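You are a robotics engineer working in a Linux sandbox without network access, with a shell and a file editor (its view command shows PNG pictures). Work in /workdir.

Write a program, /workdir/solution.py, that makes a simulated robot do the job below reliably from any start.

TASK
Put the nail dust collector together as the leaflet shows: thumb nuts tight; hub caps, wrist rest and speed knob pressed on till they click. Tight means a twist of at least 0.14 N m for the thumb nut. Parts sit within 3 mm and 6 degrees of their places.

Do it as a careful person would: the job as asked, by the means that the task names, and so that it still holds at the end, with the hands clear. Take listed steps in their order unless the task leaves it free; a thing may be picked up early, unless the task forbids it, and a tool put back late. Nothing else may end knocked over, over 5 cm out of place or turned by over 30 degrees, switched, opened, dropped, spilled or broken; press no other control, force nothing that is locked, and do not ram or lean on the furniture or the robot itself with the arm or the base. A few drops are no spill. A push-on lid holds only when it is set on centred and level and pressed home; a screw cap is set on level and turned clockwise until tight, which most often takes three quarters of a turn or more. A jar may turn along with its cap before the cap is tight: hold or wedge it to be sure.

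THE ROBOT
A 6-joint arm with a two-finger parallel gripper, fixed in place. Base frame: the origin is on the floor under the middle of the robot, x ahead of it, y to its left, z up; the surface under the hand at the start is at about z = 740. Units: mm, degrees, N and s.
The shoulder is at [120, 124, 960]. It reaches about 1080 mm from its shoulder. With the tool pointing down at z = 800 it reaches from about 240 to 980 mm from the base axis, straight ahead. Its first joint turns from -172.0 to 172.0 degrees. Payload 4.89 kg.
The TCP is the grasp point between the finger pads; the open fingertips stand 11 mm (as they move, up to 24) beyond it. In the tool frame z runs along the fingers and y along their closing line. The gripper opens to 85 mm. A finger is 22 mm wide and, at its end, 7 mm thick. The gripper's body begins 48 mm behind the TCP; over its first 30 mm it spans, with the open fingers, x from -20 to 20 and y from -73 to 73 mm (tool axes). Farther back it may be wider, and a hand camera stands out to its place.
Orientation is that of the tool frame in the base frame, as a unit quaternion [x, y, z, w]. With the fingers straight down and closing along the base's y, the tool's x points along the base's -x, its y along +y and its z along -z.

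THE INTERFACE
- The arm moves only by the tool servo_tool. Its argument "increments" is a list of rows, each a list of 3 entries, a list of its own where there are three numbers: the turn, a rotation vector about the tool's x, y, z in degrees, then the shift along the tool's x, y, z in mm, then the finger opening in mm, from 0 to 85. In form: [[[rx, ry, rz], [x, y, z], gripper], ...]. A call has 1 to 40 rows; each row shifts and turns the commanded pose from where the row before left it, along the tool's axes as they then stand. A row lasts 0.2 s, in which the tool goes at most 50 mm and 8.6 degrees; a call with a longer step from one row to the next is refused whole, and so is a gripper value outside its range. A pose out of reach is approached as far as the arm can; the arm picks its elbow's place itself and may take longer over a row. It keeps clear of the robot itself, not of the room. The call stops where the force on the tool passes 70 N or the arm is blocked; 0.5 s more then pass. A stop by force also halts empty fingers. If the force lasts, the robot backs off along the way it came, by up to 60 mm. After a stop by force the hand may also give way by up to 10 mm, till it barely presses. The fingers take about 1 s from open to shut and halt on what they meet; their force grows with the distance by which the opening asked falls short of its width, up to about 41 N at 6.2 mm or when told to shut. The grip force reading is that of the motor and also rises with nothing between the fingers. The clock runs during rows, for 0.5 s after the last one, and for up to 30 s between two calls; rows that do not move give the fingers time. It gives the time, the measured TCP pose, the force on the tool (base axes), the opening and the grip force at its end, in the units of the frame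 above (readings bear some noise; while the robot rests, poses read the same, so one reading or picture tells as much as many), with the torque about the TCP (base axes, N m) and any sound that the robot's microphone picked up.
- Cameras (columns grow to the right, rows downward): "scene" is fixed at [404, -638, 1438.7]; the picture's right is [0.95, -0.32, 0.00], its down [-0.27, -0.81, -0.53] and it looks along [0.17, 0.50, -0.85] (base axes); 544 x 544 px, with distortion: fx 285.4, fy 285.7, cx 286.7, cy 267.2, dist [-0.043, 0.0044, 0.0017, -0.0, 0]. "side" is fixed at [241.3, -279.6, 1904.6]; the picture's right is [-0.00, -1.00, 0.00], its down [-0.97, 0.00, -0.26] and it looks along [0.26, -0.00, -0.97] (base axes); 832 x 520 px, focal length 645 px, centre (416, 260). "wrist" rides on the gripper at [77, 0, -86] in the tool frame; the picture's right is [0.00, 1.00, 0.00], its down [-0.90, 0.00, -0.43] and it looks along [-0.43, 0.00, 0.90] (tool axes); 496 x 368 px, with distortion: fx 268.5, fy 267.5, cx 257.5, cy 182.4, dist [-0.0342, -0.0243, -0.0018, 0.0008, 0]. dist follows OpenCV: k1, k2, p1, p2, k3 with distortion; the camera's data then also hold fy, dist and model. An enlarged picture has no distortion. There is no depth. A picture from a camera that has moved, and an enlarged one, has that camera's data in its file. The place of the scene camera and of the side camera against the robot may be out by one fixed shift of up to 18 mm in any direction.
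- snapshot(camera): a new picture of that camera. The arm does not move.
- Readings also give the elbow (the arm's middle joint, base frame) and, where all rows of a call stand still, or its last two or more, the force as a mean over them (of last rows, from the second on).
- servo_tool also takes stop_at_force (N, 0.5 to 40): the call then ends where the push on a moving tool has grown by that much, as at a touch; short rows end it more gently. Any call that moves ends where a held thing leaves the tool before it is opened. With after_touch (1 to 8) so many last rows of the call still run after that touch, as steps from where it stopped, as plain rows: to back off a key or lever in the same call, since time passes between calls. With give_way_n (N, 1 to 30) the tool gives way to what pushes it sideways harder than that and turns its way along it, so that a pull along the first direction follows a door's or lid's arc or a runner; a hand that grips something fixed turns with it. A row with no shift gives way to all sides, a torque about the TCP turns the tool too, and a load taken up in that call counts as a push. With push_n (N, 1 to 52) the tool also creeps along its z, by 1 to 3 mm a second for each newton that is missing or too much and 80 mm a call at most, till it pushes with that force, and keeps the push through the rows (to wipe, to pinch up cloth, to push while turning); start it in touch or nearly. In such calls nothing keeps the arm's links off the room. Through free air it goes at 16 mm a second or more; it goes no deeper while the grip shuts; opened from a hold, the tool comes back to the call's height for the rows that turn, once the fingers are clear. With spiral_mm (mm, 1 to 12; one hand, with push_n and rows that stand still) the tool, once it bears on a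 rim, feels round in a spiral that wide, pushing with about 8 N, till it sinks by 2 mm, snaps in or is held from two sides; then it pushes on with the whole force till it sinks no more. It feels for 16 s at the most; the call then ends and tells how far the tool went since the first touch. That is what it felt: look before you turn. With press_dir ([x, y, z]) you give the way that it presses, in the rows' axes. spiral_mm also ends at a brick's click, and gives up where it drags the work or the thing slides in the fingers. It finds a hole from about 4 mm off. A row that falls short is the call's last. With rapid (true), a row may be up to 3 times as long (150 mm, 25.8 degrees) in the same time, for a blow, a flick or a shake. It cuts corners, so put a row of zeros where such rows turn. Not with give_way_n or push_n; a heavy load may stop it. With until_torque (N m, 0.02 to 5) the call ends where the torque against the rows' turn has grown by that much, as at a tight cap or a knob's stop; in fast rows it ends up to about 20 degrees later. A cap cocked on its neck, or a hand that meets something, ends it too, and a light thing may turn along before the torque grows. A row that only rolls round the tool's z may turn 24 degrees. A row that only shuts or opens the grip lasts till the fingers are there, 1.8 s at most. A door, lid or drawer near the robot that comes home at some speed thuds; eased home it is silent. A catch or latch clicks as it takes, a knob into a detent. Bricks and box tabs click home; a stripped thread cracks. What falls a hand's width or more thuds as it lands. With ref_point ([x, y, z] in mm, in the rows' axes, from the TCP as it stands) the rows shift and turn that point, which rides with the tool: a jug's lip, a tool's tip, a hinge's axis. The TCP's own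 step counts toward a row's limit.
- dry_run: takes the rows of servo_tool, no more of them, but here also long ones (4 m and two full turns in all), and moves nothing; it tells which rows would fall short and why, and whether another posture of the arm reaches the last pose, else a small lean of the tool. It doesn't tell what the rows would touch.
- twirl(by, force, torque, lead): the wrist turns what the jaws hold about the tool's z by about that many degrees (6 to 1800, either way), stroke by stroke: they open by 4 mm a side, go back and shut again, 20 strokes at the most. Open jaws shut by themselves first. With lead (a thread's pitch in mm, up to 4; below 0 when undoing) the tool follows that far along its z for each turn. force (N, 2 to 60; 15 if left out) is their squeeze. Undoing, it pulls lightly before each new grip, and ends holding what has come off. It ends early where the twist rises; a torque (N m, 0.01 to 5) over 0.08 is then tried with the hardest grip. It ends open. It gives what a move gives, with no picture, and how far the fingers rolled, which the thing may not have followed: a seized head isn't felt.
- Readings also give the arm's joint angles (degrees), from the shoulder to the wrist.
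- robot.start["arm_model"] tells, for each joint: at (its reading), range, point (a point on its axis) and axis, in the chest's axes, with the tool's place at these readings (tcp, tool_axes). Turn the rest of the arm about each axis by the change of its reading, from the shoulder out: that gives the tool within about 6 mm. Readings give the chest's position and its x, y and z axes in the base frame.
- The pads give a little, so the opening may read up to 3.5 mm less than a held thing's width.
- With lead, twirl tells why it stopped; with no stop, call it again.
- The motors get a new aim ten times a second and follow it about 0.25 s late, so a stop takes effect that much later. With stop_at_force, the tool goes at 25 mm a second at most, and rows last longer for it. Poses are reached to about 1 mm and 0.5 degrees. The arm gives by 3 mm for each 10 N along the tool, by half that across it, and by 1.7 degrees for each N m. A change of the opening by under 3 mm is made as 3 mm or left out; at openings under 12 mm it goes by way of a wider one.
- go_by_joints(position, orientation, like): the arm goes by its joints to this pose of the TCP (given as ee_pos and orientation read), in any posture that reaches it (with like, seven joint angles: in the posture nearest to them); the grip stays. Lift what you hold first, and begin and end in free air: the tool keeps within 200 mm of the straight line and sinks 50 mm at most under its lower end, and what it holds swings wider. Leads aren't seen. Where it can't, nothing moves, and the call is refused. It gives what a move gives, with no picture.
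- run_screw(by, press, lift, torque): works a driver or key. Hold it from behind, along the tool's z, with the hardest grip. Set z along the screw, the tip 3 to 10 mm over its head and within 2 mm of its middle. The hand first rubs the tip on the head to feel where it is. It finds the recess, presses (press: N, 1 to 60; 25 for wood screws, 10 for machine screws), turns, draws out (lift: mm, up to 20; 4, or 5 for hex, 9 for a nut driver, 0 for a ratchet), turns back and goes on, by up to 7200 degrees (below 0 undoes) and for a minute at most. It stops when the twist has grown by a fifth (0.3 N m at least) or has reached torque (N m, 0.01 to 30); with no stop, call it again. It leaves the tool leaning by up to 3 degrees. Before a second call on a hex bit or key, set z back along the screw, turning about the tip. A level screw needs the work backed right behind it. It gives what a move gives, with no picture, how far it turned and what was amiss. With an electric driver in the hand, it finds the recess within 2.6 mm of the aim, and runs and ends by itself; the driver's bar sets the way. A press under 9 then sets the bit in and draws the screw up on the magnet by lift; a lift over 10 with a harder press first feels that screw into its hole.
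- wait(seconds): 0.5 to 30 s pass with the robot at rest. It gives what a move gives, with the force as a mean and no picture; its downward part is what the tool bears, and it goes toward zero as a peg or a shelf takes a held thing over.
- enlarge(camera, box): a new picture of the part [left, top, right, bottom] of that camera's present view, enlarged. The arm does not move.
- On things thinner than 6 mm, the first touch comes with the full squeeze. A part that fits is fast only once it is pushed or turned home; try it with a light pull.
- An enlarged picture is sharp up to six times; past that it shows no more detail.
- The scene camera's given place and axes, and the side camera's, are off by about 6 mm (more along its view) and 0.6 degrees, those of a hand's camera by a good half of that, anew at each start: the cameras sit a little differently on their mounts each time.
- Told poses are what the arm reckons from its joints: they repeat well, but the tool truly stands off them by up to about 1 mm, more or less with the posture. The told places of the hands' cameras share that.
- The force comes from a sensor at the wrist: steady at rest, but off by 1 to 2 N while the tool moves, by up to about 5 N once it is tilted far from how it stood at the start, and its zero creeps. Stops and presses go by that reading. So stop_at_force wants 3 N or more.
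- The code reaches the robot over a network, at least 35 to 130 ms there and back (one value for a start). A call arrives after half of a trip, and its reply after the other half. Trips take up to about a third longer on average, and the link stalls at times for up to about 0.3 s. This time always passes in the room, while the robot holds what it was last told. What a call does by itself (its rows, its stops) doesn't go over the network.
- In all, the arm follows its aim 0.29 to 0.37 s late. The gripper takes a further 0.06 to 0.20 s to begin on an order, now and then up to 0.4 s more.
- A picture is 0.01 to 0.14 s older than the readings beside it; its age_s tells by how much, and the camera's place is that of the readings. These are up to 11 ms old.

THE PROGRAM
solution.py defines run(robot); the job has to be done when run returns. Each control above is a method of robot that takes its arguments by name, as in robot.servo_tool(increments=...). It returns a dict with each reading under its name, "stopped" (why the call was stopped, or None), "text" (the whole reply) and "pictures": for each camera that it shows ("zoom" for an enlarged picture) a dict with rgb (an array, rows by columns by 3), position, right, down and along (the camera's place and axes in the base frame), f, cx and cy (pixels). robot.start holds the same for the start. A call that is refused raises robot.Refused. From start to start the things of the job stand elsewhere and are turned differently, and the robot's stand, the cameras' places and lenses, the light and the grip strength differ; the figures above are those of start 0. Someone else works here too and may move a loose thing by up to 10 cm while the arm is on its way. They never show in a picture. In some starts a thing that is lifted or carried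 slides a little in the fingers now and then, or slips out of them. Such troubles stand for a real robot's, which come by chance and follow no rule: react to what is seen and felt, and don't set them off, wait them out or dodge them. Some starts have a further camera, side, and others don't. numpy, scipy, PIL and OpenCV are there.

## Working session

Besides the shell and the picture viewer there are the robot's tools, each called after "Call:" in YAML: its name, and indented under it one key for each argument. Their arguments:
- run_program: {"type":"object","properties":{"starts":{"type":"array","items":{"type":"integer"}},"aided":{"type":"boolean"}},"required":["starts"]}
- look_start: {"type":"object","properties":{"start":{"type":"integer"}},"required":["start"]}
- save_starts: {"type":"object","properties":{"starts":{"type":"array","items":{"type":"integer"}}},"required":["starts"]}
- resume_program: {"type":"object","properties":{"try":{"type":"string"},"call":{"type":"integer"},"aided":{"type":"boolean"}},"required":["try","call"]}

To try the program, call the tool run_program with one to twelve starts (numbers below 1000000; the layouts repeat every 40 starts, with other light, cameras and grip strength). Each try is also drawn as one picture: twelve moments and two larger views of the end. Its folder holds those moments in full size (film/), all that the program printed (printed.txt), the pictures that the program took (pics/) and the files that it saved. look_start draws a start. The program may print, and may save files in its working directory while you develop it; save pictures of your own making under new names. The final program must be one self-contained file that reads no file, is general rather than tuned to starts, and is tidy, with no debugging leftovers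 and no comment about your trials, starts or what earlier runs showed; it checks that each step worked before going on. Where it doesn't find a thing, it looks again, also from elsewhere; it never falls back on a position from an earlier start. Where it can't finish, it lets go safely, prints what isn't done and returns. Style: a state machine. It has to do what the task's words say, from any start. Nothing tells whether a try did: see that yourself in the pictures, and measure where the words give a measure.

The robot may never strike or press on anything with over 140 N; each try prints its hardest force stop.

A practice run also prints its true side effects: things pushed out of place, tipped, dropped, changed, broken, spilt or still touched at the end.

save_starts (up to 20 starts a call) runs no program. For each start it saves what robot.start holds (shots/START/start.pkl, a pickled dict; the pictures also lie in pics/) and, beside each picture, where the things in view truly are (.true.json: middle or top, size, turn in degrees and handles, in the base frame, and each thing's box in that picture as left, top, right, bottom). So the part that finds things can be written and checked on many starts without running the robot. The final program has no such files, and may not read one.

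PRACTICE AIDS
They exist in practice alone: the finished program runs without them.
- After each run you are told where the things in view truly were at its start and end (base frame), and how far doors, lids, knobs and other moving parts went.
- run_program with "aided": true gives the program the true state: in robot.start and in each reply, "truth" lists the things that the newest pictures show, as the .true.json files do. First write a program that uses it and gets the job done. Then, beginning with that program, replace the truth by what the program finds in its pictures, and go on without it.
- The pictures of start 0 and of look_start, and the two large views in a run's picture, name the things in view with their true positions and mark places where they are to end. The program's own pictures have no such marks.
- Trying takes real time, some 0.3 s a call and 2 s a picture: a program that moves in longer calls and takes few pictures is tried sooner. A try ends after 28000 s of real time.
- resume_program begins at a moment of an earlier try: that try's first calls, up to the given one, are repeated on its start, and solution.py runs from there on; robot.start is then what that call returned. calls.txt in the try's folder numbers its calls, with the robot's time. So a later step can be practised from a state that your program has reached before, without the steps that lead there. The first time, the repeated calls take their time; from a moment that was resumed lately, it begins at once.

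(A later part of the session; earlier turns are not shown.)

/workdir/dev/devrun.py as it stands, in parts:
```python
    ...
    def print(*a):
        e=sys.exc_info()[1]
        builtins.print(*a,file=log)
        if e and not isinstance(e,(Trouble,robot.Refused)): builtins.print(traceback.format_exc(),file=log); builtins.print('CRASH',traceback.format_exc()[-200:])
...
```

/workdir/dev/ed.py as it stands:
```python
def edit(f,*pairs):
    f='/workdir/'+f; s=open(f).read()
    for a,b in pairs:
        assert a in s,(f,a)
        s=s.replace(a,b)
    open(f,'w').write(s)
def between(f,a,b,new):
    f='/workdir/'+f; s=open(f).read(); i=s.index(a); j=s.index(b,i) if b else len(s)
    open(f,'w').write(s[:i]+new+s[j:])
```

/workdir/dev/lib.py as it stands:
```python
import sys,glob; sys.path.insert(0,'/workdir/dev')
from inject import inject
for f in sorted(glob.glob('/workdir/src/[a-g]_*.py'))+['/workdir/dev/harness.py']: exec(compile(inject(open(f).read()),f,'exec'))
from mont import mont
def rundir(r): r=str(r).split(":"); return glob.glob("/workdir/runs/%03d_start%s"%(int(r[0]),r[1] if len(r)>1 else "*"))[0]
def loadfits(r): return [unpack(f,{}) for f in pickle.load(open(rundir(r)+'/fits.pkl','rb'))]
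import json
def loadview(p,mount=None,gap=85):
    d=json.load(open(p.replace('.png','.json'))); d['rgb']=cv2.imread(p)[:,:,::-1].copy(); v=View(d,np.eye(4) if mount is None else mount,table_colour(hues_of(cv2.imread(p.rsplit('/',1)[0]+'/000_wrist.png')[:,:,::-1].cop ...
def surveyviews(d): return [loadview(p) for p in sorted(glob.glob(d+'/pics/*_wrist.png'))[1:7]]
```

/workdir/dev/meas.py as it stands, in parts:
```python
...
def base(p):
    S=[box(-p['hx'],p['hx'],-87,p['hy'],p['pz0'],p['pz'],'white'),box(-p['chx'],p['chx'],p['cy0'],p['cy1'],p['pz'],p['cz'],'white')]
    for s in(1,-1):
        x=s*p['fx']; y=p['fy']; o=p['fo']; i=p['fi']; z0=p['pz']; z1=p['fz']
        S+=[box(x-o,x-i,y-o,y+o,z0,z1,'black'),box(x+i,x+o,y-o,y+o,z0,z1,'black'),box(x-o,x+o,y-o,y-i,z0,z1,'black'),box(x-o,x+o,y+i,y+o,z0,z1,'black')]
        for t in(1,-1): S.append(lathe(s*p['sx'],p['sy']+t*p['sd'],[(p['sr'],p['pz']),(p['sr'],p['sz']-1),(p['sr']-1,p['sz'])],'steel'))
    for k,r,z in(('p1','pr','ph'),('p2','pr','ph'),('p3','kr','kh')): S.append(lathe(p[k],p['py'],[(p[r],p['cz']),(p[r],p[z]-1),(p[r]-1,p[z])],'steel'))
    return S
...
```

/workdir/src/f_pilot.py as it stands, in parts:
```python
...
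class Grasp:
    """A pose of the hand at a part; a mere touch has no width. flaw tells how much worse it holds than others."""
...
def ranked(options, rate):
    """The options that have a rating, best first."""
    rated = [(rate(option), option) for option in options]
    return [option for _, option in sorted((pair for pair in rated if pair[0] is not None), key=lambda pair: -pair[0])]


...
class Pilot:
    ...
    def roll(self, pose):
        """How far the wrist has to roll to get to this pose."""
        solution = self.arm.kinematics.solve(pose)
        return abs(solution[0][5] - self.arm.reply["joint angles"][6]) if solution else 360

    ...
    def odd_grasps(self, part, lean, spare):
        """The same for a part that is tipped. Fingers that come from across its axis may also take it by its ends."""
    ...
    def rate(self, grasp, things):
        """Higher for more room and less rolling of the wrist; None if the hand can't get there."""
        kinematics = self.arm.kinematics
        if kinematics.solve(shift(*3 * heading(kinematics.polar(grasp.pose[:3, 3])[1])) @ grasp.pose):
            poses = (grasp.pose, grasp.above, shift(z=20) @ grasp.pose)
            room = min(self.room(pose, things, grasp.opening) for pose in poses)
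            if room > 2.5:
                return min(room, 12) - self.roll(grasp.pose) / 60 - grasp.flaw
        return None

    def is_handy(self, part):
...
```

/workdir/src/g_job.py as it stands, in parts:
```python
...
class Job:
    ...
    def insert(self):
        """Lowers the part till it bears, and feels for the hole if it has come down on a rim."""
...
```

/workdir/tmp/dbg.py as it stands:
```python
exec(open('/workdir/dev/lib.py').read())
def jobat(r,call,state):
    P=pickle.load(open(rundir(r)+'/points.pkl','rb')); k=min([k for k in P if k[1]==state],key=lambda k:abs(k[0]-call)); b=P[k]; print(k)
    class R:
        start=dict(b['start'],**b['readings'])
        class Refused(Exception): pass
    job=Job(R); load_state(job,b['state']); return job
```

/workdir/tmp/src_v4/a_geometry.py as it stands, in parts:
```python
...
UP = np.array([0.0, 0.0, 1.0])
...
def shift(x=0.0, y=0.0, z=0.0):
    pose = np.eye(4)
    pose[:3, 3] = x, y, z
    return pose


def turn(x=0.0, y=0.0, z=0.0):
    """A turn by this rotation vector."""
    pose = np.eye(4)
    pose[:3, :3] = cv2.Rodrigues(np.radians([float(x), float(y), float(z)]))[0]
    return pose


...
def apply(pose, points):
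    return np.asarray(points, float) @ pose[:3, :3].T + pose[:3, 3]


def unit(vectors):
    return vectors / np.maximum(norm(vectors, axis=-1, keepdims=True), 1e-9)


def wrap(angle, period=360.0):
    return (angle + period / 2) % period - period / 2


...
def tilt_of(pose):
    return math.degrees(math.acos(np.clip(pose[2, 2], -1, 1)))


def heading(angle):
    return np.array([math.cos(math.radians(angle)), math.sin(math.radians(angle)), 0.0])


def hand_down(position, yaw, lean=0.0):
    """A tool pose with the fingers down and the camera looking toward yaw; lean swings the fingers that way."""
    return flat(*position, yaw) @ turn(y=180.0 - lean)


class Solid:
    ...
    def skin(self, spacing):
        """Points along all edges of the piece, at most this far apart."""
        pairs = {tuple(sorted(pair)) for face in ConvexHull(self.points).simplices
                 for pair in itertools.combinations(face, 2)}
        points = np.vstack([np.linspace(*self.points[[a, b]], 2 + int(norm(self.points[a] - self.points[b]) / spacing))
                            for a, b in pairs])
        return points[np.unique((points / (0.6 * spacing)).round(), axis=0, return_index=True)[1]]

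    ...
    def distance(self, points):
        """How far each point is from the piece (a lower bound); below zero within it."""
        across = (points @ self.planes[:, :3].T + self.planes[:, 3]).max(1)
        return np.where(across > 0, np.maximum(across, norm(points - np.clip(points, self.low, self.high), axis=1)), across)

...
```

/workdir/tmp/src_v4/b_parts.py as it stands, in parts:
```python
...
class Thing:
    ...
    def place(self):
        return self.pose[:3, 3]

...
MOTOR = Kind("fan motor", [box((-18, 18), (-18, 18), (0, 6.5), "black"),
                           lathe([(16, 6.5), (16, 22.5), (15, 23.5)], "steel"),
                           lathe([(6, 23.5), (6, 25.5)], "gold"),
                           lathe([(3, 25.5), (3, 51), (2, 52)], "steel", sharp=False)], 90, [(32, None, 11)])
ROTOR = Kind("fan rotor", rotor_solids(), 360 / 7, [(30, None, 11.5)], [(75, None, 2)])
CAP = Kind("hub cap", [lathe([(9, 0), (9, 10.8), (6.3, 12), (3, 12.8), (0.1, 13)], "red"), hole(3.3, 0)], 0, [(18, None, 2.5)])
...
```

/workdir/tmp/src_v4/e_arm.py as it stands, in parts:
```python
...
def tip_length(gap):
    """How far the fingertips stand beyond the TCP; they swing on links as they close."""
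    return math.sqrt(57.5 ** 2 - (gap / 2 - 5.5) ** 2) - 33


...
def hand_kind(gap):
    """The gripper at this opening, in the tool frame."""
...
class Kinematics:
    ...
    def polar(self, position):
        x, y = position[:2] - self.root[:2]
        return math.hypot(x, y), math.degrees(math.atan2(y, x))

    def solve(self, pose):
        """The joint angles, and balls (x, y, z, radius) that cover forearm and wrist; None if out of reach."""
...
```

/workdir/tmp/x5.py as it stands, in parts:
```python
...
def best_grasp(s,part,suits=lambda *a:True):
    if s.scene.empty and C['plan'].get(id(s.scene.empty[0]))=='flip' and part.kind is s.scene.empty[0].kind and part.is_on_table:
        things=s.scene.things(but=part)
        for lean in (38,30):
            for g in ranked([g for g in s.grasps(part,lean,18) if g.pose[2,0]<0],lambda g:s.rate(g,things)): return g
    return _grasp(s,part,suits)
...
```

Call:
run_program:
  starts: [20,24,27,31,34,39,37,13]
  aided: true

```text
start 20: the program ran to its end; ended at 610 s after 225 calls; force stops 0; side effects: none; picture: runs/025_start20/film.png
truly, at the start (base frame, mm): dust collector base middle [626.0, -393.0, 794.0], turned -91.0 degrees; fan motor middle [425.0, -194.0, 766.0], turned -159.0 degrees; fan rotor middle [517.0, -841.0, 749.0], turned -175.0 degrees; fan motor middle [467.0, -389.0, 766.0], turned 165.0 degrees; fan rotor middle [495.0, -627.0, 749.0], turned -1.0 degrees; fan duct middle [725.0, -33.0, 781.0], turned 95.0 degrees; pleated filter middle [593.0, -110.0, 751.0], turned -91.0 degrees; grille middle [748.0, -718.0, 748.0], turned -90.0 degrees; hub cap middle [600.0, -643.0, 746.0], turned -165.0 degrees; hub cap middle [544.0, -701.0, 746.0], turned -91.0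 degrees; thumb nut middle [814.0, -432.0, 746.0], turned -170.0 degrees; thumb nut middle [749.0, -466.0, 746.0], turned -22.0 degrees; thumb nut middle [763.0, -370.0, 746.0], turned -64.0 degrees; thumb nut middle [813.0, -558.0, 746.0], turned -140.0 degrees; wrist rest middle [494.0, -165.0, 767.0], turned -94.0 degrees; speed knob middle [584.0, -577.0, 748.0], turned -149.0 degrees
truly, at the end (base frame, mm): dust collector base middle [626.0, -393.0, 794.0], turned -91.0 degrees; fan motor middle [652.0, -439.0, 778.0], turned 178.0 degrees; fan rotor middle [652.0, -439.0, 787.0], turned 162.0 degrees; fan motor middle [654.0, -347.0, 778.0], turned 179.0 degrees; fan rotor middle [654.0, -347.0, 787.0], turned 14.0 degrees; fan duct middle [725.0, -33.0, 781.0], turned 95.0 degrees; pleated filter middle [593.0, -110.0, 751.0], turned -91.0 degrees; grille middle [748.0, -718.0, 748.0], turned -90.0 degrees; hub cap middle [652.0, -439.0, 803.0], turned -108.0 degrees; hub cap middle [638.0, -382.0, 761.0], turned 55.0 degrees; thumb nut middle [814.0, -432.0, 746.0], turned -170.0 degrees; thumb nut middle [749.0, -466.0, 746.0], turned -22.0 degrees; thumb nut middle [763.0, -370.0, 746.0], turned -64.0 degrees; thumb nut middle [813.0, -558.0, 746.0], turned -140.0 degrees; wrist rest middle [494.0, -165.0, 767.0], turned -94.0 degrees; speed knob middle [584.0, -577.0, 748.0], turned -149.0 degrees
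END #225 pick left 2 setbacks 2

start 24: the program ran to its end; ended at 692 s after 271 calls; force stops 0; side effects: none; picture: runs/025_start24/film.png
truly, at the start (base frame, mm): dust collector base middle [681.0, -283.0, 794.0], turned -108.0 degrees; fan motor middle [851.0, -453.0, 766.0], turned 17.0 degrees; fan rotor middle [602.0, -525.0, 749.0], turned -86.0 degrees; fan motor middle [481.0, -245.0, 766.0], turned -42.0 degrees; fan rotor middle [574.0, -679.0, 749.0], turned -129.0 degrees; fan duct middle [879.0, 35.0, 781.0], turned 178.0 degrees; pleated filter middle [670.0, 87.0, 751.0], turned 74.0 degrees; grille middle [792.0, -624.0, 748.0], turned 96.0 degrees; hub cap middle [512.0, -536.0, 746.0], turned -76.0 degrees; hub cap middle [669.0, -672.0, 746.0], turned -109.0 degrees; thumb nut middle [879.0, -238.0, 746.0], turned 69.0 degrees; thumb nut middle [868.0, -184.0, 746.0], turned 145.0 degrees; thumb nut middle [904.0, -594.0, 746.0], turned 76.0 degrees; thumb nut middle [495.0, -346.0, 746.0], turned 67.0 degrees; wrist rest middle [531.0, -12.0, 767.0], turned -81.0 degrees; speed knob middle [486.0, -440.0, 748.0], turned -164.0 degrees
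truly, at the end (base frame, mm): dust collector base middle [681.0, -283.0, 794.0], turned -108.0 degrees; fan motor middle [721.0, -247.0, 778.0], turned -18.0 degrees; fan rotor middle [693.0, -335.0, 787.0], turned -59.0 degrees; fan motor middle [693.0, -335.0, 778.0], turned -18.0 degrees; fan rotor middle [721.0, -247.0, 787.0], turned -96.0 degrees; fan duct middle [879.0, 35.0, 781.0], turned 178.0 degrees; pleated filter middle [670.0, 87.0, 751.0], turned 74.0 degrees; grille middle [792.0, -624.0, 748.0], turned 96.0 degrees; hub cap middle [693.0, -335.0, 803.0], turned -99.0 degrees; hub cap middle [662.0, -365.0, 761.0], turned -56.0 degrees; thumb nut middle [879.0, -238.0, 746.0], turned 69.0 degrees; thumb nut middle [868.0, -184.0, 746.0], turned 145.0 degrees; thumb nut middle [904.0, -594.0, 746.0], turned 76.0 degrees; thumb nut middle [495.0, -346.0, 746.0], turned 67.0 degrees; wrist rest middle [531.0, -12.0, 767.0], turned -81.0 degrees; speed knob middle [486.0, -440.0, 748.0], turned -164.0 degrees
END #271 pick left 2 setbacks 3

start 27: the program ran to its end; ended at 532 s after 204 calls; force stops 0; side effects: none; picture: runs/025_start27/film.png
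truly, at the start (base frame, mm): dust collector base middle [704.0, -360.0, 794.0], turned -90.0 degrees; fan motor middle [549.0, -396.0, 766.0], turned 170.0 degrees; fan rotor middle [490.0, -575.0, 749.0], turned -96.0 degrees; fan motor middle [549.0, -473.0, 766.0], turned -1.0 degrees; fan rotor middle [569.0, -703.0, 749.0], turned -1.0 degrees; fan duct middle [862.0, -105.0, 781.0], turned -92.0 degrees; pleated filter middle [694.0, -83.0, 751.0], turned -127.0 degrees; grille middle [838.0, -663.0, 748.0], turned -80.0 degrees; hub cap middle [502.0, -262.0, 746.0], turned 155.0 degrees; hub cap middle [554.0, -224.0, 746.0], turned 177.0 degrees; thumb nut middle [855.0, -430.0, 746.0], turned -25.0 degrees; thumb nut middle [563.0, -301.0, 746.0], turned 147.0 degrees; thumb nut middle [853.0, -270.0, 746.0], turned 141.0 degrees; thumb nut middle [666.0, -562.0, 746.0], turned -22.0 degrees; wrist rest middle [528.0, -106.0, 767.0], turned -117.0 degrees; speed knob middle [657.0, -674.0, 748.0], turned 129.0 degrees
truly, at the end (base frame, mm): dust collector base middle [702.0, -345.0, 794.0], turned -88.0 degrees; fan motor middle [730.0, -390.0, 778.0], turned -178.0 degrees; fan rotor middle [730.0, -391.0, 787.0], turned -72.0 degrees; fan motor middle [728.0, -298.0, 778.0], turned 92.0 degrees; fan rotor middle [728.0, -299.0, 787.0], turned 34.0 degrees; fan duct middle [862.0, -105.0, 781.0], turned -92.0 degrees; pleated filter middle [694.0, -83.0, 751.0], turned -127.0 degrees; grille middle [838.0, -663.0, 748.0], turned -80.0 degrees; hub cap middle [730.0, -390.0, 803.0], turned 150.0 degrees; hub cap middle [558.0, -223.0, 749.0], turned 155.0 degrees; thumb nut middle [855.0, -430.0, 746.0], turned -25.0 degrees; thumb nut middle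 [563.0, -301.0, 746.0], turned 147.0 degrees; thumb nut middle [853.0, -270.0, 746.0], turned 141.0 degrees; thumb nut middle [666.0, -562.0, 746.0], turned -22.0 degrees; wrist rest middle [528.0, -106.0, 767.0], turned -117.0 degrees; speed knob middle [657.0, -674.0, 748.0], turned 129.0 degrees
END #204 search left 2 setbacks 2

start 31: the program ran to its end; ended at 541 s after 199 calls; force stops 1, the hardest at 70 N; side effects: dust base is still touched; picture: runs/025_start31/film.png
truly, at the start (base frame, mm): dust collector base middle [576.0, -421.0, 794.0], turned -177.0 degrees; fan motor middle [507.0, -252.0, 766.0], turned -33.0 degrees; fan rotor middle [497.0, -595.0, 749.0], turned -80.0 degrees; fan motor middle [324.0, -146.0, 766.0], turned -26.0 degrees; fan rotor middle [421.0, -747.0, 749.0], turned -135.0 degrees; fan duct middle [632.0, -85.0, 781.0], turned -90.0 degrees; pleated filter middle [509.0, -80.0, 751.0], turned -92.0 degrees; grille middle [650.0, -686.0, 748.0], turned -81.0 degrees; hub cap middle [590.0, -262.0, 746.0], turned -77.0 degrees; hub cap middle [351.0, -280.0, 746.0], turned 173.0 degrees; thumb nut middle [726.0, -86.0, 746.0], turned 106.0 degrees; thumb nut middle [693.0, -263.0, 746.0], turned 113.0 degrees; thumb nut middle [733.0, -367.0, 746.0], turned 171.0 degrees; thumb nut middle [380.0, -524.0, 746.0], turned 35.0 degrees; wrist rest middle [402.0, -158.0, 767.0], turned -87.0 degrees; speed knob middle [412.0, -578.0, 748.0], turned 144.0 degrees
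truly, at the end (base frame, mm): dust collector base middle [575.0, -421.0, 794.0], turned -177.0 degrees; fan motor middle [622.0, -446.0, 778.0], turned 3.0 degrees; fan rotor middle [531.0, -451.0, 787.0], turned -83.0 degrees; fan motor middle [531.0, -451.0, 778.0], turned 3.0 degrees; fan rotor middle [622.0, -446.0, 787.0], turned -105.0 degrees; fan duct middle [632.0, -85.0, 781.0], turned -90.0 degrees; pleated filter middle [509.0, -80.0, 751.0], turned -92.0 degrees; grille middle [650.0, -686.0, 748.0], turned -81.0 degrees; hub cap middle [590.0, -262.0, 746.0], turned -77.0 degrees; hub cap middle [492.0, -403.0, 761.0], turned 120.0 degrees; thumb nut middle [726.0, -86.0, 746.0], turned 106.0 degrees; thumb nut middle [693.0, -263.0, 746.0], turned 113.0 degrees; thumb nut middle [733.0, -367.0, 746.0], turned 171.0 degrees; thumb nut middle [380.0, -524.0, 746.0], turned 35.0 degrees; wrist rest middle [402.0, -158.0, 767.0], turned -87.0 degrees; speed knob middle [412.0, -578.0, 748.0], turned 144.0 degrees
END #199 pick left 3 setbacks 3

start 34: the program ran to its end; ended at 594 s after 235 calls; force stops 0; side effects: none; picture: runs/025_start34/film.png
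truly, at the start (base frame, mm): dust collector base middle [644.0, -376.0, 794.0], turned -98.0 degrees; fan motor middle [457.0, -272.0, 766.0], turned -76.0 degrees; fan rotor middle [468.0, -663.0, 749.0], turned -23.0 degrees; fan motor middle [429.0, -476.0, 766.0], turned -106.0 degrees; fan rotor middle [470.0, -770.0, 749.0], turned 177.0 degrees; fan duct middle [684.0, -63.0, 781.0], turned -96.0 degrees; pleated filter middle [533.0, -130.0, 751.0], turned -81.0 degrees; grille middle [687.0, -680.0, 748.0], turned -92.0 degrees; hub cap middle [498.0, -443.0, 746.0], turned -86.0 degrees; hub cap middle [457.0, -580.0, 746.0], turned 162.0 degrees; thumb nut middle [789.0, -287.0, 746.0], turned 67.0 degrees; thumb nut middle [788.0, -468.0, 746.0], turned -110.0 degrees; thumb nut middle [437.0, -531.0, 746.0], turned 175.0 degrees; thumb nut middle [802.0, -624.0, 746.0], turned -30.0 degrees; wrist rest middle [418.0, -122.0, 767.0], turned 94.0 degrees; speed knob middle [476.0, -394.0, 748.0], turned -113.0 degrees
truly, at the end (base frame, mm): dust collector base middle [644.0, -376.0, 794.0], turned -98.0 degrees; fan motor middle [664.0, -426.0, 778.0], turned -8.0 degrees; fan rotor middle [664.0, -426.0, 787.0], turned -7.0 degrees; fan motor middle [677.0, -335.0, 778.0], turned -8.0 degrees; fan rotor middle [677.0, -335.0, 787.0], turned -161.0 degrees; fan duct middle [684.0, -63.0, 781.0], turned -96.0 degrees; pleated filter middle [533.0, -130.0, 751.0], turned -81.0 degrees; grille middle [687.0, -680.0, 748.0], turned -92.0 degrees; hub cap middle [620.0, -460.0, 758.0], turned 93.0 degrees; hub cap middle [457.0, -580.0, 746.0], turned 162.0 degrees; thumb nut middle [789.0, -287.0, 746.0], turned 67.0 degrees; thumb nut middle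 [788.0, -468.0, 746.0], turned -110.0 degrees; thumb nut middle [437.0, -531.0, 746.0], turned 175.0 degrees; thumb nut middle [802.0, -624.0, 746.0], turned -30.0 degrees; wrist rest middle [418.0, -122.0, 767.0], turned 94.0 degrees; speed knob middle [476.0, -394.0, 748.0], turned -113.0 degrees
END #235 locate left 3 setbacks 4

start 39: the program ran to its end; ended at 608 s after 233 calls; force stops 0; side effects: none; picture: runs/025_start39/film.png
truly, at the start (base frame, mm): dust collector base middle [620.0, -337.0, 794.0], turned -89.0 degrees; fan motor middle [491.0, -407.0, 766.0], turned -70.0 degrees; fan rotor middle [513.0, -604.0, 749.0], turned 176.0 degrees; fan motor middle [428.0, -283.0, 766.0], turned -108.0 degrees; fan rotor middle [458.0, -737.0, 749.0], turned -119.0 degrees; fan duct middle [683.0, -50.0, 781.0], turned 87.0 degrees; pleated filter middle [522.0, -101.0, 751.0], turned 96.0 degrees; grille middle [749.0, -668.0, 748.0], turned -5.0 degrees; hub cap middle [798.0, -424.0, 746.0], turned -29.0 degrees; hub cap middle [506.0, -527.0, 746.0], turned -27.0 degrees; thumb nut middle [802.0, -288.0, 746.0], turned 176.0 degrees; thumb nut middle [420.0, -346.0, 746.0], turned 26.0 degrees; thumb nut middle [787.0, -339.0, 746.0], turned 168.0 degrees; thumb nut middle [594.0, -565.0, 746.0], turned 38.0 degrees; wrist rest middle [393.0, -125.0, 767.0], turned 108.0 degrees; speed knob middle [663.0, -514.0, 748.0], turned 71.0 degrees
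truly, at the end (base frame, mm): dust collector base middle [621.0, -337.0, 794.0], turned -89.0 degrees; fan motor middle [647.0, -291.0, 778.0], turned 1.0 degrees; fan rotor middle [649.0, -383.0, 787.0], turned -165.0 degrees; fan motor middle [649.0, -383.0, 778.0], turned -89.0 degrees; fan rotor middle [647.0, -292.0, 787.0], turned -86.0 degrees; fan duct middle [683.0, -50.0, 781.0], turned 87.0 degrees; pleated filter middle [522.0, -101.0, 751.0], turned 96.0 degrees; grille middle [749.0, -668.0, 748.0], turned -5.0 degrees; hub cap middle [798.0, -424.0, 746.0], turned -29.0 degrees; hub cap middle [492.0, -364.0, 749.0], turned 169.0 degrees; thumb nut middle [802.0, -288.0, 746.0], turned 176.0 degrees; thumb nut middle [420.0, -346.0, 746.0], turned 26.0 degrees; thumb nut middle [787.0, -339.0, 746.0], turned 168.0 degrees; thumb nut middle [594.0, -565.0, 746.0], turned 38.0 degrees; wrist rest middle [393.0, -125.0, 767.0], turned 108.0 degrees; speed knob middle [663.0, -514.0, 748.0], turned 71.0 degrees
END #233 choose left 3 setbacks 3

start 37: the program ran to its end; ended at 472 s after 198 calls; force stops 0; side effects: none; picture: runs/025_start37/film.png
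truly, at the start (base frame, mm): dust collector base middle [589.0, -376.0, 794.0], turned -87.0 degrees; fan motor middle [387.0, -39.0, 766.0], turned 82.0 degrees; fan rotor middle [603.0, -564.0, 749.0], turned -82.0 degrees; fan motor middle [410.0, -283.0, 766.0], turned -14.0 degrees; fan rotor middle [491.0, -741.0, 749.0], turned -4.0 degrees; fan duct middle [725.0, -125.0, 781.0], turned -87.0 degrees; pleated filter middle [595.0, -98.0, 751.0], turned 97.0 degrees; grille middle [747.0, -701.0, 748.0], turned -14.0 degrees; hub cap middle [466.0, -596.0, 746.0], turned -92.0 degrees; hub cap middle [395.0, -475.0, 746.0], turned -95.0 degrees; thumb nut middle [393.0, -340.0, 746.0], turned -4.0 degrees; thumb nut middle [723.0, -285.0, 746.0], turned 172.0 degrees; thumb nut middle [708.0, -580.0, 746.0], turned -37.0 degrees; thumb nut middle [441.0, -526.0, 746.0], turned -113.0 degrees; wrist rest middle [463.0, -133.0, 767.0], turned -78.0 degrees; speed knob middle [747.0, -518.0, 748.0], turned 111.0 degrees
truly, at the end (base frame, mm): dust collector base middle [590.0, -376.0, 794.0], turned -87.0 degrees; fan motor middle [619.0, -421.0, 778.0], turned 93.0 degrees; fan rotor middle [619.0, -420.0, 787.0], turned -69.0 degrees; fan motor middle [614.0, -329.0, 778.0], turned 4.0 degrees; fan rotor middle [614.0, -329.0, 787.0], turned 19.0 degrees; fan duct middle [725.0, -125.0, 781.0], turned -87.0 degrees; pleated filter middle [595.0, -98.0, 751.0], turned 97.0 degrees; grille middle [747.0, -701.0, 748.0], turned -14.0 degrees; hub cap middle [466.0, -596.0, 746.0], turned -92.0 degrees; hub cap middle [579.0, -438.0, 758.0], turned -107.0 degrees; thumb nut middle [393.0, -340.0, 746.0], turned -4.0 degrees; thumb nut middle [723.0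, -285.0, 746.0], turned 172.0 degrees; thumb nut middle [708.0, -580.0, 746.0], turned -37.0 degrees; thumb nut middle [441.0, -526.0, 746.0], turned -113.0 degrees; wrist rest middle [463.0, -133.0, 767.0], turned -78.0 degrees; speed knob middle [747.0, -518.0, 748.0], turned 111.0 degrees
END #198 locate left 3 setbacks 3

start 13: the program ran to its end; ended at 570 s after 229 calls; force stops 0; side effects: none; picture: runs/025_start13/film.png
truly, at the start (base frame, mm): dust collector base middle [762.0, -295.0, 794.0], turned -81.0 degrees; fan motor middle [609.0, -136.0, 766.0], turned 121.0 degrees; fan rotor middle [557.0, -605.0, 749.0], turned -92.0 degrees; fan motor middle [726.0, -477.0, 766.0], turned -81.0 degrees; fan rotor middle [684.0, -684.0, 749.0], turned 7.0 degrees; fan duct middle [869.0, 57.0, 781.0], turned -134.0 degrees; pleated filter middle [702.0, -45.0, 751.0], turned -90.0 degrees; grille middle [855.0, -595.0, 748.0], turned -70.0 degrees; hub cap middle [583.0, -375.0, 746.0], turned -5.0 degrees; hub cap middle [734.0, -554.0, 746.0], turned 59.0 degrees; thumb nut middle [863.0, -87.0, 746.0], turned 175.0 degrees; thumb nut middle [593.0, -291.0, 746.0], turned 86.0 degrees; thumb nut middle [933.0, -427.0, 746.0], turned 172.0 degrees; thumb nut middle [946.0, -162.0, 746.0], turned 121.0 degrees; wrist rest middle [567.0, 5.0, 767.0], turned 49.0 degrees; speed knob middle [556.0, -436.0, 748.0], turned -49.0 degrees
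truly, at the end (base frame, mm): dust collector base middle [762.0, -295.0, 794.0], turned -81.0 degrees; fan motor middle [797.0, -336.0, 778.0], turned 99.0 degrees; fan rotor middle [782.0, -246.0, 787.0], turned -63.0 degrees; fan motor middle [782.0, -245.0, 778.0], turned 9.0 degrees; fan rotor middle [797.0, -336.0, 787.0], turned 52.0 degrees; fan duct middle [869.0, 57.0, 781.0], turned -134.0 degrees; pleated filter middle [702.0, -45.0, 751.0], turned -90.0 degrees; grille middle [855.0, -595.0, 748.0], turned -70.0 degrees; hub cap middle [752.0, -335.0, 761.0], turned -60.0 degrees; hub cap middle [734.0, -554.0, 746.0], turned 59.0 degrees; thumb nut middle [863.0, -87.0, 746.0], turned 175.0 degrees; thumb nut middle [593.0, -291.0, 746.0], turned 86.0 degrees; thumb nut middle [933.0, -427.0, 746.0], turned 172.0 degrees; thumb nut middle [946.0, -162.0, 746.0], turned 121.0 degrees; wrist rest middle [567.0, 5.0, 767.0], turned 49.0 degrees; speed knob middle [556.0, -436.0, 748.0], turned -49.0 degrees
END #229 locate left 3 setbacks 4
```

```bash
cd /workdir; for s in 20 24 27 31 34 39 37 13; do echo "== $s"; awk '/CHAOS/{f=1} f' runs/025_start$s/log.txt | grep -v "^   fit\|stock\|twirl" | cut -c1-150 | sed 's/hub cap //; s/  */ /g' | grep -v "align\|insert\|release\|check\|press\|push_n\|carry\|choose" | head -40; done
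```

```text
== 20
CHAOS late hub cap
 #124 servo_tool {} z=897.2 F=[-0.2, 0.0, 0.3] T=[0.01, -0.03, 0.01] gap=26.0 stop= {'heard': 'thud'}
#124 recover t=290 real=425 
#126 search t=294 real=427 
 settle0 n=6 at [ 604. -473. 760.] -> tilt 0 z 13 true tilt 0 err [-0.5 -0.3 1.3] 2:0.81/0.93 3:0.81/0.92 2:0.80/0.93 13s
#151 locate t=348 real=590 
#155 pick t=424 real=1038 
 grasp lean 15 width 18 open 24 flaw -3.0 hand lean 15
 #156 servo_tool {'stop_at_force': 6} z=779.9 F=[-0.7, -0.5, 0.6] T=[0.06, -0.08, 0.03] gap=23.7 stop= {}
#158 lift t=428 real=1044 
 #159 servo_tool {'stop_at_force': 15} z=824.2 F=[-0.2, -0.6, 0.0] T=[0.09, -0.04, 0.04] gap=17.7 stop= {'h': 1.0}
 #160 servo_tool {'stop_at_force': 15} z=892.3 F=[-0.5, -0.4, 0.1] T=[0.06, -0.06, 0.02] gap=17.7 stop= {'h': 69.1}
#160 set_down t=436 real=1053 lean 15
 #162 servo_tool {'stop_at_force': 4} z=767.9 F=[0.6, -0.2, 0.5] T=[0.06, 0.08, 0.03] gap=17.7 stop=row 13: TOUCH {'h': -55.3}
#164 locate t=447 real=1062 
#168 pick t=458 real=1078 
 grasp lean 0 width 18 open 36 flaw 0.0 hand lean 0
 #169 servo_tool {'stop_at_force': 6} z=765.9 F=[-0.1, -0.1, 0.6] T=[0.03, 0.0, 0.02] gap=36.4 stop= {}
#171 lift t=463 real=1084 
 #177 servo_tool {'stop_at_force': 5} z=835.2 F=[-0.2, 0.4, 0.8] T=[-0.03, -0.03, 0.01] gap=17.9 stop= {'h': 13.0}
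 #178 servo_tool {'stop_at_force': 5} z=828.2 F=[0.3, 0.2, 0.7] T=[-0.04, -0.02, 0.03] gap=17.9 stop=row 8: TOUCH {'h': 6.0}
#186 locate t=489 real=1123 
#190 pick t=498 real=1132 
 grasp lean 0 width 18 open 36 flaw 0.0 hand lean 0
 #191 servo_tool {'stop_at_force': 6} z=766.8 F=[0.0, 0.2, 0.6] T=[-0.02, -0.01, 0.01] gap=35.9 stop= {}
#193 lift t=503 real=1135 
CHAOS late hub cap
#195 recover t=511 real=1142 
#197 search t=514 real=1144 
 settle1 n=6 at [ 637. -383. 762.] -> tilt 92 z 12 true tilt 90 err [-0.2 0. -0. ] 91:0.76/0.87 90:0.74/0.87 87:0.74/0.88 40s
#222 locate t=571 real=1449 
#225 pick t=610 real=1719 
DEV ABORT
== 24
CHAOS late hub cap
#117 recover t=267 real=403 
#119 search t=270 real=407 
 settle0 n=5 at [ 751. -305. 762.] -> tilt 85 z 12 true tilt 85 err [ 0.3 -0.9 0.8] 85:0.83/0.97 85:0.82/0.97 85:0.82/0.97 36s
#142 locate t=326 real=600 
#145 pick t=361 real=680 
 grasp lean 75 width 18 open 28 flaw 4.5 hand lean 15
 #146 servo_tool {'stop_at_force': 6} z=786.2 F=[-0.2, 0.3, -0.6] T=[-0.05, -0.02, -0.02] gap=27.6 stop= {}
#147 lift t=366 real=683 
 #148 servo_tool {'stop_at_force': 15} z=899.8 F=[-0.4, -0.2, -0.6] T=[0.0, -0.05, -0.02] gap=17.6 stop= {'h': 78.8}
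#148 set_down t=371 real=691 lean 75
 #150 servo_tool {'stop_at_force': 4} z=768.0 F=[0.3, -0.3, 4.8] T=[0.18, 0.06, -0.06] gap=17.6 stop= {'h': -49.2}
#152 search t=382 real=704 
 settle1 n=6 at [ 824. -315. 747.] -> tilt 0 z -0 true tilt 0 err [1.5 0.1 0.5] 0:0.90/0.97 179:0.69/0.86 63:0.51/0.97 26s
#177 locate t=422 real=774 
#181 pick t=437 real=788 
 grasp lean 0 width 18 open 36 flaw 0.0 hand lean 0
 #182 servo_tool {'stop_at_force': 6} z=766.9 F=[0.2, 0.5, -0.1] T=[-0.07, 0.03, 0.01] gap=36.4 stop= {}
#184 lift t=441 real=792 
 #190 servo_tool {'stop_at_force': 5} z=836.1 F=[0.4, 0.0, 0.1] T=[-0.01, 0.03, 0.0] gap=17.6 stop= {'h': 13.4}
 #191 servo_tool {'stop_at_force': 5} z=829.8 F=[-0.2, 0.4, 0.5] T=[-0.03, -0.02, 0.0] gap=17.6 stop=row 8: TOUCH {'h': 7.1}
#201 locate t=470 real=846 
#205 pick t=480 real=859 
 grasp lean 0 width 18 open 36 flaw 0.0 hand lean 0
 #206 servo_tool {'stop_at_force': 6} z=766.1 F=[-0.1, -0.2, -0.2] T=[0.01, -0.04, 0.01] gap=36.4 stop= {}
#208 lift t=485 real=865 
CHAOS late hub cap
 #210 servo_tool {} z=896.8 F=[0.4, 0.4, 0.1] T=[-0.05, 0.05, 0.0] gap=26.4 stop= {'heard': 'thud'}
#210 recover t=493 real=874 
#212 search t=496 real=876 
 settle2 n=6 at [ 661. -365. 765.] -> tilt 86 z 12 true tilt 85 err [ 0.5 -0.5 0.2] 85:0.82/0.93 85:0.82/0.93 85:0.82/0.93 39s
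#237 locate t=552 real=1163 
#240 pick t=593 real=1364 
 grasp lean 75 width 18 open 24 flaw -2.2 hand lean 12
 #241 servo_tool {'stop_at_force': 6} z=808.0 F=[1.0, 0.6, 1.9] T=[0.03, 0.08, 0.02] gap=24.4 stop=row 6: TOUCH {}
pick: the fingers met something on their way to the hub cap
#241 recover t=594 real=1365 
#243 search t=598 real=1368 
 settle3 n=6 at [ 661. -366. 763.] -> tilt 84 z 12 true tilt 85 err [ 0.6 -0.3 0.4] 84:0.77/0.93 83:0.76/0.93 84:0.76/0.93 52s
#268 locate t=656 real=1668 
== 27
CHAOS late hub cap
#109 recover t=266 real=412 
#111 search t=270 real=419 
 settle0 n=6 at [ 658. -360. 779.] -> tilt 0 z 35 true tilt 0 err [-0.2 -0.2 1.1] 1:0.98/0.96 1:0.98/0.96 1:0.98/0.96 29s
#134 locate t=326 real=536 
#138 pick t=345 real=560 
 grasp lean 0 width 18 open 36 flaw 0.0 hand lean 0
 #139 servo_tool {'stop_at_force': 6} z=801.3 F=[0.1, -0.2, -0.5] T=[0.02, 0.01, 0.0] gap=35.7 stop= {}
#141 lift t=350 real=566 
 #142 servo_tool {'stop_at_force': 15} z=892.2 F=[-0.3, 0.1, -0.8] T=[-0.02, -0.04, -0.01] gap=17.8 stop= {'h': 69.5}
 #147 servo_tool {'stop_at_force': 5} z=836.8 F=[-0.2, -0.1, -0.3] T=[0.0, -0.02, 0.03] gap=17.8 stop= {'h': 13.1}
 #148 servo_tool {'stop_at_force': 5} z=829.9 F=[-0.6, -0.4, 0.7] T=[0.07, -0.07, 0.02] gap=17.8 stop=row 8: TOUCH {'h': 6.2}
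#156 locate t=376 real=625 
#160 pick t=386 real=640 
 grasp lean 0 width 18 open 36 flaw 0.0 hand lean 0
 #161 servo_tool {'stop_at_force': 6} z=766.6 F=[-0.1, -0.6, -0.5] T=[0.07, -0.02, 0.01] gap=36.0 stop= {}
#163 lift t=390 real=646 
CHAOS late hub cap
#165 recover t=397 real=658 
#167 search t=401 real=660 
 settle1 n=6 at [ 704. -273. 761.] -> tilt 179 z 11 true tilt 180 err [ 0.1 0.1 -0.1] 179:0.85/0.83 178:0.86/0.83 178:0.85/0.83 30s
#192 locate t=460 real=1181 
#196 pick t=506 real=1687 
 grasp lean 135 width 18 open 24 flaw 2.6 hand lean 45
 #197 servo_tool {'stop_at_force': 6} z=778.8 F=[1.6, 1.4, -1.2] T=[-0.3, 0.16, -0.18] gap=24.1 stop= {}
#198 lift t=511 real=1690 
 #199 servo_tool {'stop_at_force': 15} z=809.8 F=[3.1, -6.3, -5.7] T=[-0.38, 0.13, -0.17] gap=16.8 stop= {'h': -0.5}
 #200 servo_tool {'stop_at_force': 15} z=892.8 F=[1.8, 1.0, -2.0] T=[-0.34, 0.16, -0.22] gap=16.8 stop= {'h': 82.4}
#200 set_down t=519 real=1700 lean 135
 #202 servo_tool {'stop_at_force': 4} z=767.4 F=[-2.8, 0.0, 1.4] T=[-0.04, -0.36, -0.24] gap=16.8 stop=row 13: TOUCH {'h': -44.0}
#204 search t=532 real=1708 
DEV ABORT
== 31
CHAOS late hub cap
 #107 servo_tool {} z=898.3 F=[-0.2, 0.0, 0.0] T=[-0.01, -0.03, -0.02] gap=25.9 stop= {'heard': 'thud'}
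#107 recover t=242 real=371 
#109 search t=246 real=374 
 settle0 n=6 at [ 494. -405. 765.] -> tilt 89 z 12 true tilt 90 err [-0.1 -0.4 0.5] 88:0.86/0.95 88:0.86/0.95 88:0.86/0.95 24s
#134 locate t=303 real=642 
#137 pick t=342 real=799 
 grasp lean 90 width 13 open 19 flaw 4.7 hand lean 10
 #138 servo_tool {'stop_at_force': 6} z=804.5 F=[0.7, -0.5, 0.8] T=[-0.01, 0.04, 0.03] gap=19.2 stop=row 6: TOUCH {}
pick: the fingers met something on their way to the hub cap
#138 recover t=344 real=801 
#141 search t=350 real=805 
 settle1 n=6 at [ 491. -404. 763.] -> tilt 89 z 12 true tilt 90 err [-0.2 -0.3 0.4] 89:0.83/0.95 89:0.83/0.95 89:0.83/0.95 42s
#166 locate t=405 real=1064 
 #169 servo_tool {} z=826.1 F=[0.2, 0.0, 0.5] T=[-0.02, 0.01, -0.01] gap=18.9 stop=row 5: the force on the tool passed its limit at 70 N (the readin
locate: the arm was stopped on its way (stopped in row 5: the force on the tool passed its limit at 70 N (the readings are from after the stop); the c
#169 recover t=444 real=1261 
#171 search t=447 real=1264 
 settle2 n=6 at [ 491. -404. 763.] -> tilt 89 z 12 true tilt 90 err [-0.3 -1.1 0.5] 88:0.81/0.94 88:0.81/0.94 88:0.80/0.94 51s
#196 locate t=502 real=1590 
#199 pick t=541 real=1748 
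DEV ABORT
== 34
CHAOS late hub cap
#176 recover t=400 real=557 
#178 search t=403 real=561 
 settle2 n=6 at [ 620. -461. 759.] -> tilt 0 z 12 true tilt 0 err [-0.3 -0.3 0.9] 2:0.90/0.92 1:0.89/0.92 1:0.89/0.92 38s
#203 locate t=462 real=920 
#207 pick t=532 real=1502 
 grasp lean 45 width 18 open 24 flaw 2.5 hand lean 45
 #208 servo_tool {'stop_at_force': 6} z=798.9 F=[-1.2, -0.9, 1.0] T=[0.09, -0.02, 0.07] gap=24.3 stop=row 6: TOUCH {}
pick: the fingers met something on their way to the hub cap
#208 recover t=533 real=1503 
#210 search t=536 real=1505 
 settle3 n=6 at [ 620. -460. 759.] -> tilt 0 z 12 true tilt 0 err [-0.5 -0.4 0.9] 1:0.89/0.92 1:0.89/0.92 1:0.89/0.92 57s
#235 locate t=593 real=1869 
DEV ABORT
== 39
CHAOS late hub cap
 #139 servo_tool {} z=880.4 F=[-0.2, -0.3, -0.5] T=[0.09, -0.03, 0.01] gap=26.4 stop= {'heard': 'thud'}
#139 recover t=319 real=509 
#141 search t=323 real=513 
 settle0 n=6 at [ 614. -392. 758.] -> tilt 87 z 12 true tilt 85 err [-0.6 0.8 0.2] 86:0.82/0.95 87:0.82/0.95 88:0.78/0.95 31s
#166 locate t=379 real=813 
#169 pick t=415 real=1040 
 grasp lean 60 width 18 open 24 flaw 1.6 hand lean 29
 #170 servo_tool {'stop_at_force': 6} z=797.9 F=[-0.2, 0.2, 1.5] T=[0.01, 0.07, -0.01] gap=24.4 stop=row 8: TOUCH {}
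pick: the fingers met something on their way to the hub cap
#170 recover t=417 real=1042 
#172 search t=421 real=1045 
 settle1 n=6 at [ 613. -390. 759.] -> tilt 87 z 11 true tilt 85 err [-0.4 0.7 -0.2] 87:0.84/0.93 87:0.84/0.93 86:0.84/0.93 44s
#197 locate t=482 real=1390 
#200 pick t=523 real=1644 
 grasp lean 60 width 18 open 24 flaw -2.2 hand lean 28
 #201 servo_tool {'stop_at_force': 6} z=779.5 F=[1.0, 0.6, -1.6] T=[-0.07, 0.04, -0.07] gap=23.6 stop= {}
#202 lift t=528 real=1646 
 #203 servo_tool {'stop_at_force': 15} z=819.5 F=[1.1, 0.4, -1.8] T=[-0.06, 0.05, -0.07] gap=17.6 stop= {'h': 4.4}
 #204 servo_tool {'stop_at_force': 15} z=892.9 F=[0.8, 0.4, -1.7] T=[-0.08, 0.02, -0.08] gap=17.6 stop= {'h': 77.8}
#204 set_down t=535 real=1653 lean 60
 #206 servo_tool {'stop_at_force': 4} z=796.6 F=[0.7, 0.3, -1.4] T=[-0.07, 0.0, -0.14] gap=17.6 stop= {'h': -17.3}
#208 search t=550 real=1665 
 settle2 n=6 at [ 491. -364. 747.] -> tilt 86 z -1 true tilt 85 err [-0.4 1. -0.4] 86:0.78/0.95 86:0.78/0.95 86:0.78/0.95 14s
DEV ABORT
== 37
CHAOS late hub cap
#140 recover t=315 real=422 
#142 search t=318 real=425 
 settle1 n=6 at [ 579. -439. 761.] -> tilt 179 z 12 true tilt 180 err [ 1.2 -0.9 0.4] 178:0.80/0.80 178:0.79/0.80 178:0.79/0.80 13s
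#167 locate t=375 real=893 
#170 pick t=412 real=1383 
 grasp lean 180 width 18 open 24 flaw -2.9 hand lean 1
 #171 servo_tool {'stop_at_force': 6} z=811.8 F=[0.1, 2.1, 1.8] T=[-0.23, 0.13, -0.04] gap=23.7 stop=row 3: TOUCH {}
pick: the fingers met something on their way to the hub cap
#171 recover t=413 real=1385 
#173 search t=416 real=1389 
 settle2 n=6 at [ 579. -440. 762.] -> tilt 179 z 12 true tilt 180 err [ 0.7 -0.6 0.2] 179:0.86/0.81 179:0.85/0.80 177:0.84/0.81 57s
#198 locate t=472 real=1905 
DEV ABORT
== 13
CHAOS late hub cap
#150 recover t=335 real=463 
#152 search t=338 real=466 
 settle1 n=5 at [ 752. -334. 764.] -> tilt 88 z 12 true tilt 90 err [-0.1 -0.8 0.4] 88:0.86/0.94 88:0.86/0.94 88:0.85/0.94 20s
#175 locate t=383 real=717 
#178 pick t=423 real=886 
 grasp lean 90 width 18 open 24 flaw -5.4 hand lean 4
 #179 servo_tool {'stop_at_force': 6} z=808.8 F=[-0.5, -0.3, 1.8] T=[0.01, -0.04, -0.01] gap=23.5 stop=row 5: TOUCH {}
pick: the fingers met something on their way to the hub cap
#179 recover t=425 real=887 
#181 search t=428 real=890 
 settle2 n=5 at [ 752. -335. 763.] -> tilt 91 z 13 true tilt 90 err [-0. -0.9 0.6] 90:0.80/0.93 90:0.79/0.93 88:0.78/0.93 38s
#202 locate t=476 real=1169 
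#205 pick t=513 real=1371 
 grasp lean 60 width 18 open 24 flaw 3.6 hand lean 31
 #206 servo_tool {'stop_at_force': 6} z=799.1 F=[-0.9, 0.1, 2.6] T=[-0.11, 0.03, -0.02] gap=23.5 stop=row 9: TOUCH {}
pick: the fingers met something on their way to the hub cap
#206 recover t=515 real=1373 
#208 search t=519 real=1376 
 settle3 n=5 at [ 752. -335. 762.] -> tilt 90 z 12 true tilt 90 err [-0. -0.8 0.2] 90:0.76/0.92 90:0.76/0.92 90:0.76/0.92 35s
#229 locate t=570 real=1712 
DEV ABORT
```

```bash
cd /workdir; python - <<'E'
import sys; sys.path.insert(0,'/workdir/dev')
from ed import *
edit('src/f_pilot.py',("""        kinematics = self.arm.kinematics
        if kinematics.solve(shift(*3 * heading(kinematics.polar(grasp.pose[:3, 3])[1])) @ grasp.pose):
            poses = (grasp.pose, grasp.above, shift(z=20) @ grasp.pose)
            room = min(self.room(pose, things, grasp.opening) for pose in poses)
            if room > 2.5:
                return min(room, 12) - self.roll(grasp.pose) / 60 - grasp.flaw
        return None
""","""        kinematics, room = self.arm.kinematics, 12
        if not kinematics.solve(shift(*3 * heading(kinematics.polar(grasp.pose[:3, 3])[1])) @ grasp.pose):
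            return None
        for pose in (grasp.pose, grasp.above, shift(z=20) @ grasp.pose):
            room = min(room, self.room(pose, things, grasp.opening))
            if room <= 2.5:
                return None
        return room - self.roll(grasp.pose) / 60 - grasp.flaw
"""))
E
cat > tmp/cases.py <<'E'
exec(open('/workdir/tmp/dbg.py').read())
import multiprocessing, dataclasses
CASES=[('23:20',279),('23:24',350),('23:27',397),('23:31',274),('23:34',276),('23:39',276),('25:20',151),('25:20',222),('25:24',237),('25:27',192),('25:31',134),('25:34',203),('25:39',166),('25:37',167),('25:13',175)]
def getcase(c):
    import io,contextlib
    with contextlib.redirect_stdout(io.StringIO()): job=jobat(c[0],c[1],'locate')
    p=next(x for x in job.scene.loose if x.kind is CAP and not x.is_on_table); return job,p
E
cat > tmp/capreach.py <<'E'
exec(open('/workdir/tmp/cases.py').read())
def work(c):
    job,p=getcase(c); P=job.pilot; sc=job.scene; t0=time.time()
    def best(things):
        b=-9
        for lean in range(0,181,15):
            for g in P.odd_grasps(p,lean,7):
                r=P.room(g.pose,things,g.opening)
                if r>b:
                    r=min(r,*(P.room(g.pose@shift(z=-k),things,g.opening) for k in (12,28,g.approach)))
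                    if r>b and P.room(g.pose,[p],g.opening)>.5: b=r
        return round(float(b),1)
    things=sc.things(but=p)
    capped=[t.place[:2] for t in things if t.kind is CAP and t.place[2]>790]
    free=lambda t,kinds:t.kind in kinds and not any(norm(t.place[:2]-q)<5 for q in capped)
    return c,apply(inv(sc.base.pose),p.middle).round().tolist(),round(tilt_of(p.pose)),len(capped),'all',best(things),'no rotors',best([t for t in things if not free(t,(ROTOR,))]),'no motors',best([t for t in things if not free(t,(ROTOR,MOTOR))]),'%.0fs'%(time.time()-t0)
for o in multiprocessing.Pool(2).imap(work,CASES): print(*o,flush=True)
E
python tmp/capreach.py
```

```text
('23:20', 279) [80.0, 4.0, 21.0] 88 0 all -0.3 no rotors 1.5 no motors 5.1 22s
('23:24', 350) [104.0, -17.0, 21.0] 85 1 all -0.2 no rotors -0.2 no motors -0.2 18s
('23:27', 397) [4.0, -0.0, 18.0] 178 0 all 0.5 no rotors 5.6 no motors 5.6 35s
('23:31', 274) [87.0, -19.0, 21.0] 89 0 all -1.0 no rotors -1.0 no motors -1.0 11s
('23:34', 276) [30.0, -22.0, 21.0] 85 0 all 0.3 no rotors 2.1 no motors 2.4 20s
('23:39', 276) [77.0, 7.0, 21.0] 92 0 all -0.4 no rotors 1.4 no motors 2.8 12s
('25:20', 151) [80.0, -20.0, 19.0] 0 0 all 0.9 no rotors 2.3 no motors 2.3 41s
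('25:20', 222) [-11.0, 12.0, 21.0] 92 1 all -0.2 no rotors 1.7 no motors 1.8 22s
('25:24', 237) [85.0, 7.0, 21.0] 86 1 all -0.2 no rotors -0.2 no motors -0.2 21s
('25:27', 192) [-85.0, -0.0, 18.0] 179 1 all 2.0 no rotors 4.2 no motors 4.2 46s
('25:31', 134) [83.0, -23.0, 21.0] 89 0 all -1.1 no rotors -1.1 no motors -1.1 14s
('25:34', 203) [86.0, -12.0, 19.0] 0 0 all 0.8 no rotors 1.6 no motors 1.6 33s
('25:39', 166) [54.0, -9.0, 22.0] 87 0 all 0.6 no rotors 5.8 no motors 6.4 15s
('25:37', 167) [61.0, -14.0, 19.0] 179 0 all 0.4 no rotors 2.4 no motors 2.9 43s
('25:13', 175) [38.0, -17.0, 21.0] 88 0 all -0.1 no rotors 3.9 no motors 3.9 19s
```

```bash
cd /workdir; cat > tmp/rake.py <<'E'
exec(open('/workdir/tmp/cases.py').read())
def best_push(self, part):
    things, middle = self.scene.things(but=part), part.middle
    upper, column = part.skin[part.skin[:, 2] > part.bottom + 3], middle + np.outer(range(15, 95, 8), UP)
    def openness(push):
        if all(thing.distance(upper + share * push).min() > 0 for share in (0.3, 0.55, 0.8, 1) for thing in things):
            return min(24, *(thing.distance(column + push).min() for thing in things)) - norm(push) / 20
    def touches(way):
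        for lean, yaw in itertools.product((0, 12, -12, 24, -24, 36, -36, 45, -45), range(0, 360, 15)):
          for side in (0,12,-12,24,-24):
            if abs(wrap(yaw - math.degrees(math.atan2(way[1], way[0])), 90)) < 16:
                pose = hand_down(middle, yaw, lean) @ turn(x=side) @ shift(z=-tip_length(0))
                tips = apply(pose, hand_kind(0).skin)
                pose = shift(z=middle[2] - 2 - tips[:, 2].min()) @ pose
                tips = apply(pose, hand_kind(0).skin)
                tips = tips[tips[:, 2] < upper[:, 2].max()]
                yield Grasp(shift(*way * ((upper @ way).min() - (tips @ way).max() - 2)) @ pose, 0, 0, lean, 35)
    pushes = [length * heading(angle) for length in (15, 25, 40, 60) for angle in range(0, 360, 15)]
    now=openness(np.zeros(3)); dead=set()
    for push in ranked(pushes, openness):
        if openness(push)<(now or 0)+2: break
        for touch in touches(unit(push)):
            poses = (touch.pose, shift(*push) @ touch.pose, shift(*push / 2) @ touch.pose, touch.above, touch.pose @ shift(z=-15))
            if all(self.room(pose, things, 0) > 1.5 for pose in poses):
                return touch, push, now, openness(push)
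    return None,None,now,None
def work(c):
    job,p=getcase(c); P=job.pilot; sc=job.scene; t0=time.time()
    t,push,now,then=best_push(P,p); t1=time.time()
    if t is None: return c,'none',now,'%.0fs'%(t1-t0)
    q=Thing(CAP,shift(*push)@p.pose); sc.loose.remove(p); sc.loose.append(q); P.tight_grasp=lambda p:None
    return c,apply(inv(sc.base.pose),p.middle).round().tolist(),'->',apply(inv(sc.base.pose),q.middle).round().tolist(),'lean',t.lean,'open',now and round(now),round(then),'graspable',P.best_grasp(q) is not None,'%.0fs'%(t1-t0)
for o in multiprocessing.Pool(2).imap(work,CASES): print(*o,flush=True)
E
python tmp/rake.py
```

```text
('23:20', 279) none 3.228903370796644 188s
('23:24', 350) [104.0, -17.0, 21.0] -> [163.0, -28.0, 21.0] lean -24 open 10 21 graspable True 22s
('23:27', 397) none 11.911874392362563 47s
('23:31', 274) none 16.27712750881875 9s
('23:34', 276) none 13.459666611458722 22s
('23:39', 276) none 4.011517599126389 146s
('25:20', 151) none 15.165521237633822 10s
('25:20', 222) none 1.9133396309690767 164s
('25:24', 237) none 5.4387855738103426 173s
('25:27', 192) [-85.0, -0.0, 18.0] -> [-98.0, 21.0, 18.0] lean -36 open 10 13 graspable False 74s
('25:31', 134) none 13.147269364071112 29s
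('25:34', 203) none 17.711504577384815 4s
('25:39', 166) [54.0, -9.0, 22.0] -> [-6.0, -8.0, 22.0] lean 24 open 3 13 graspable False 15s
('25:37', 167) none 5.776186848931523 42s
('25:13', 175) none 6.722804243880148 59s
```

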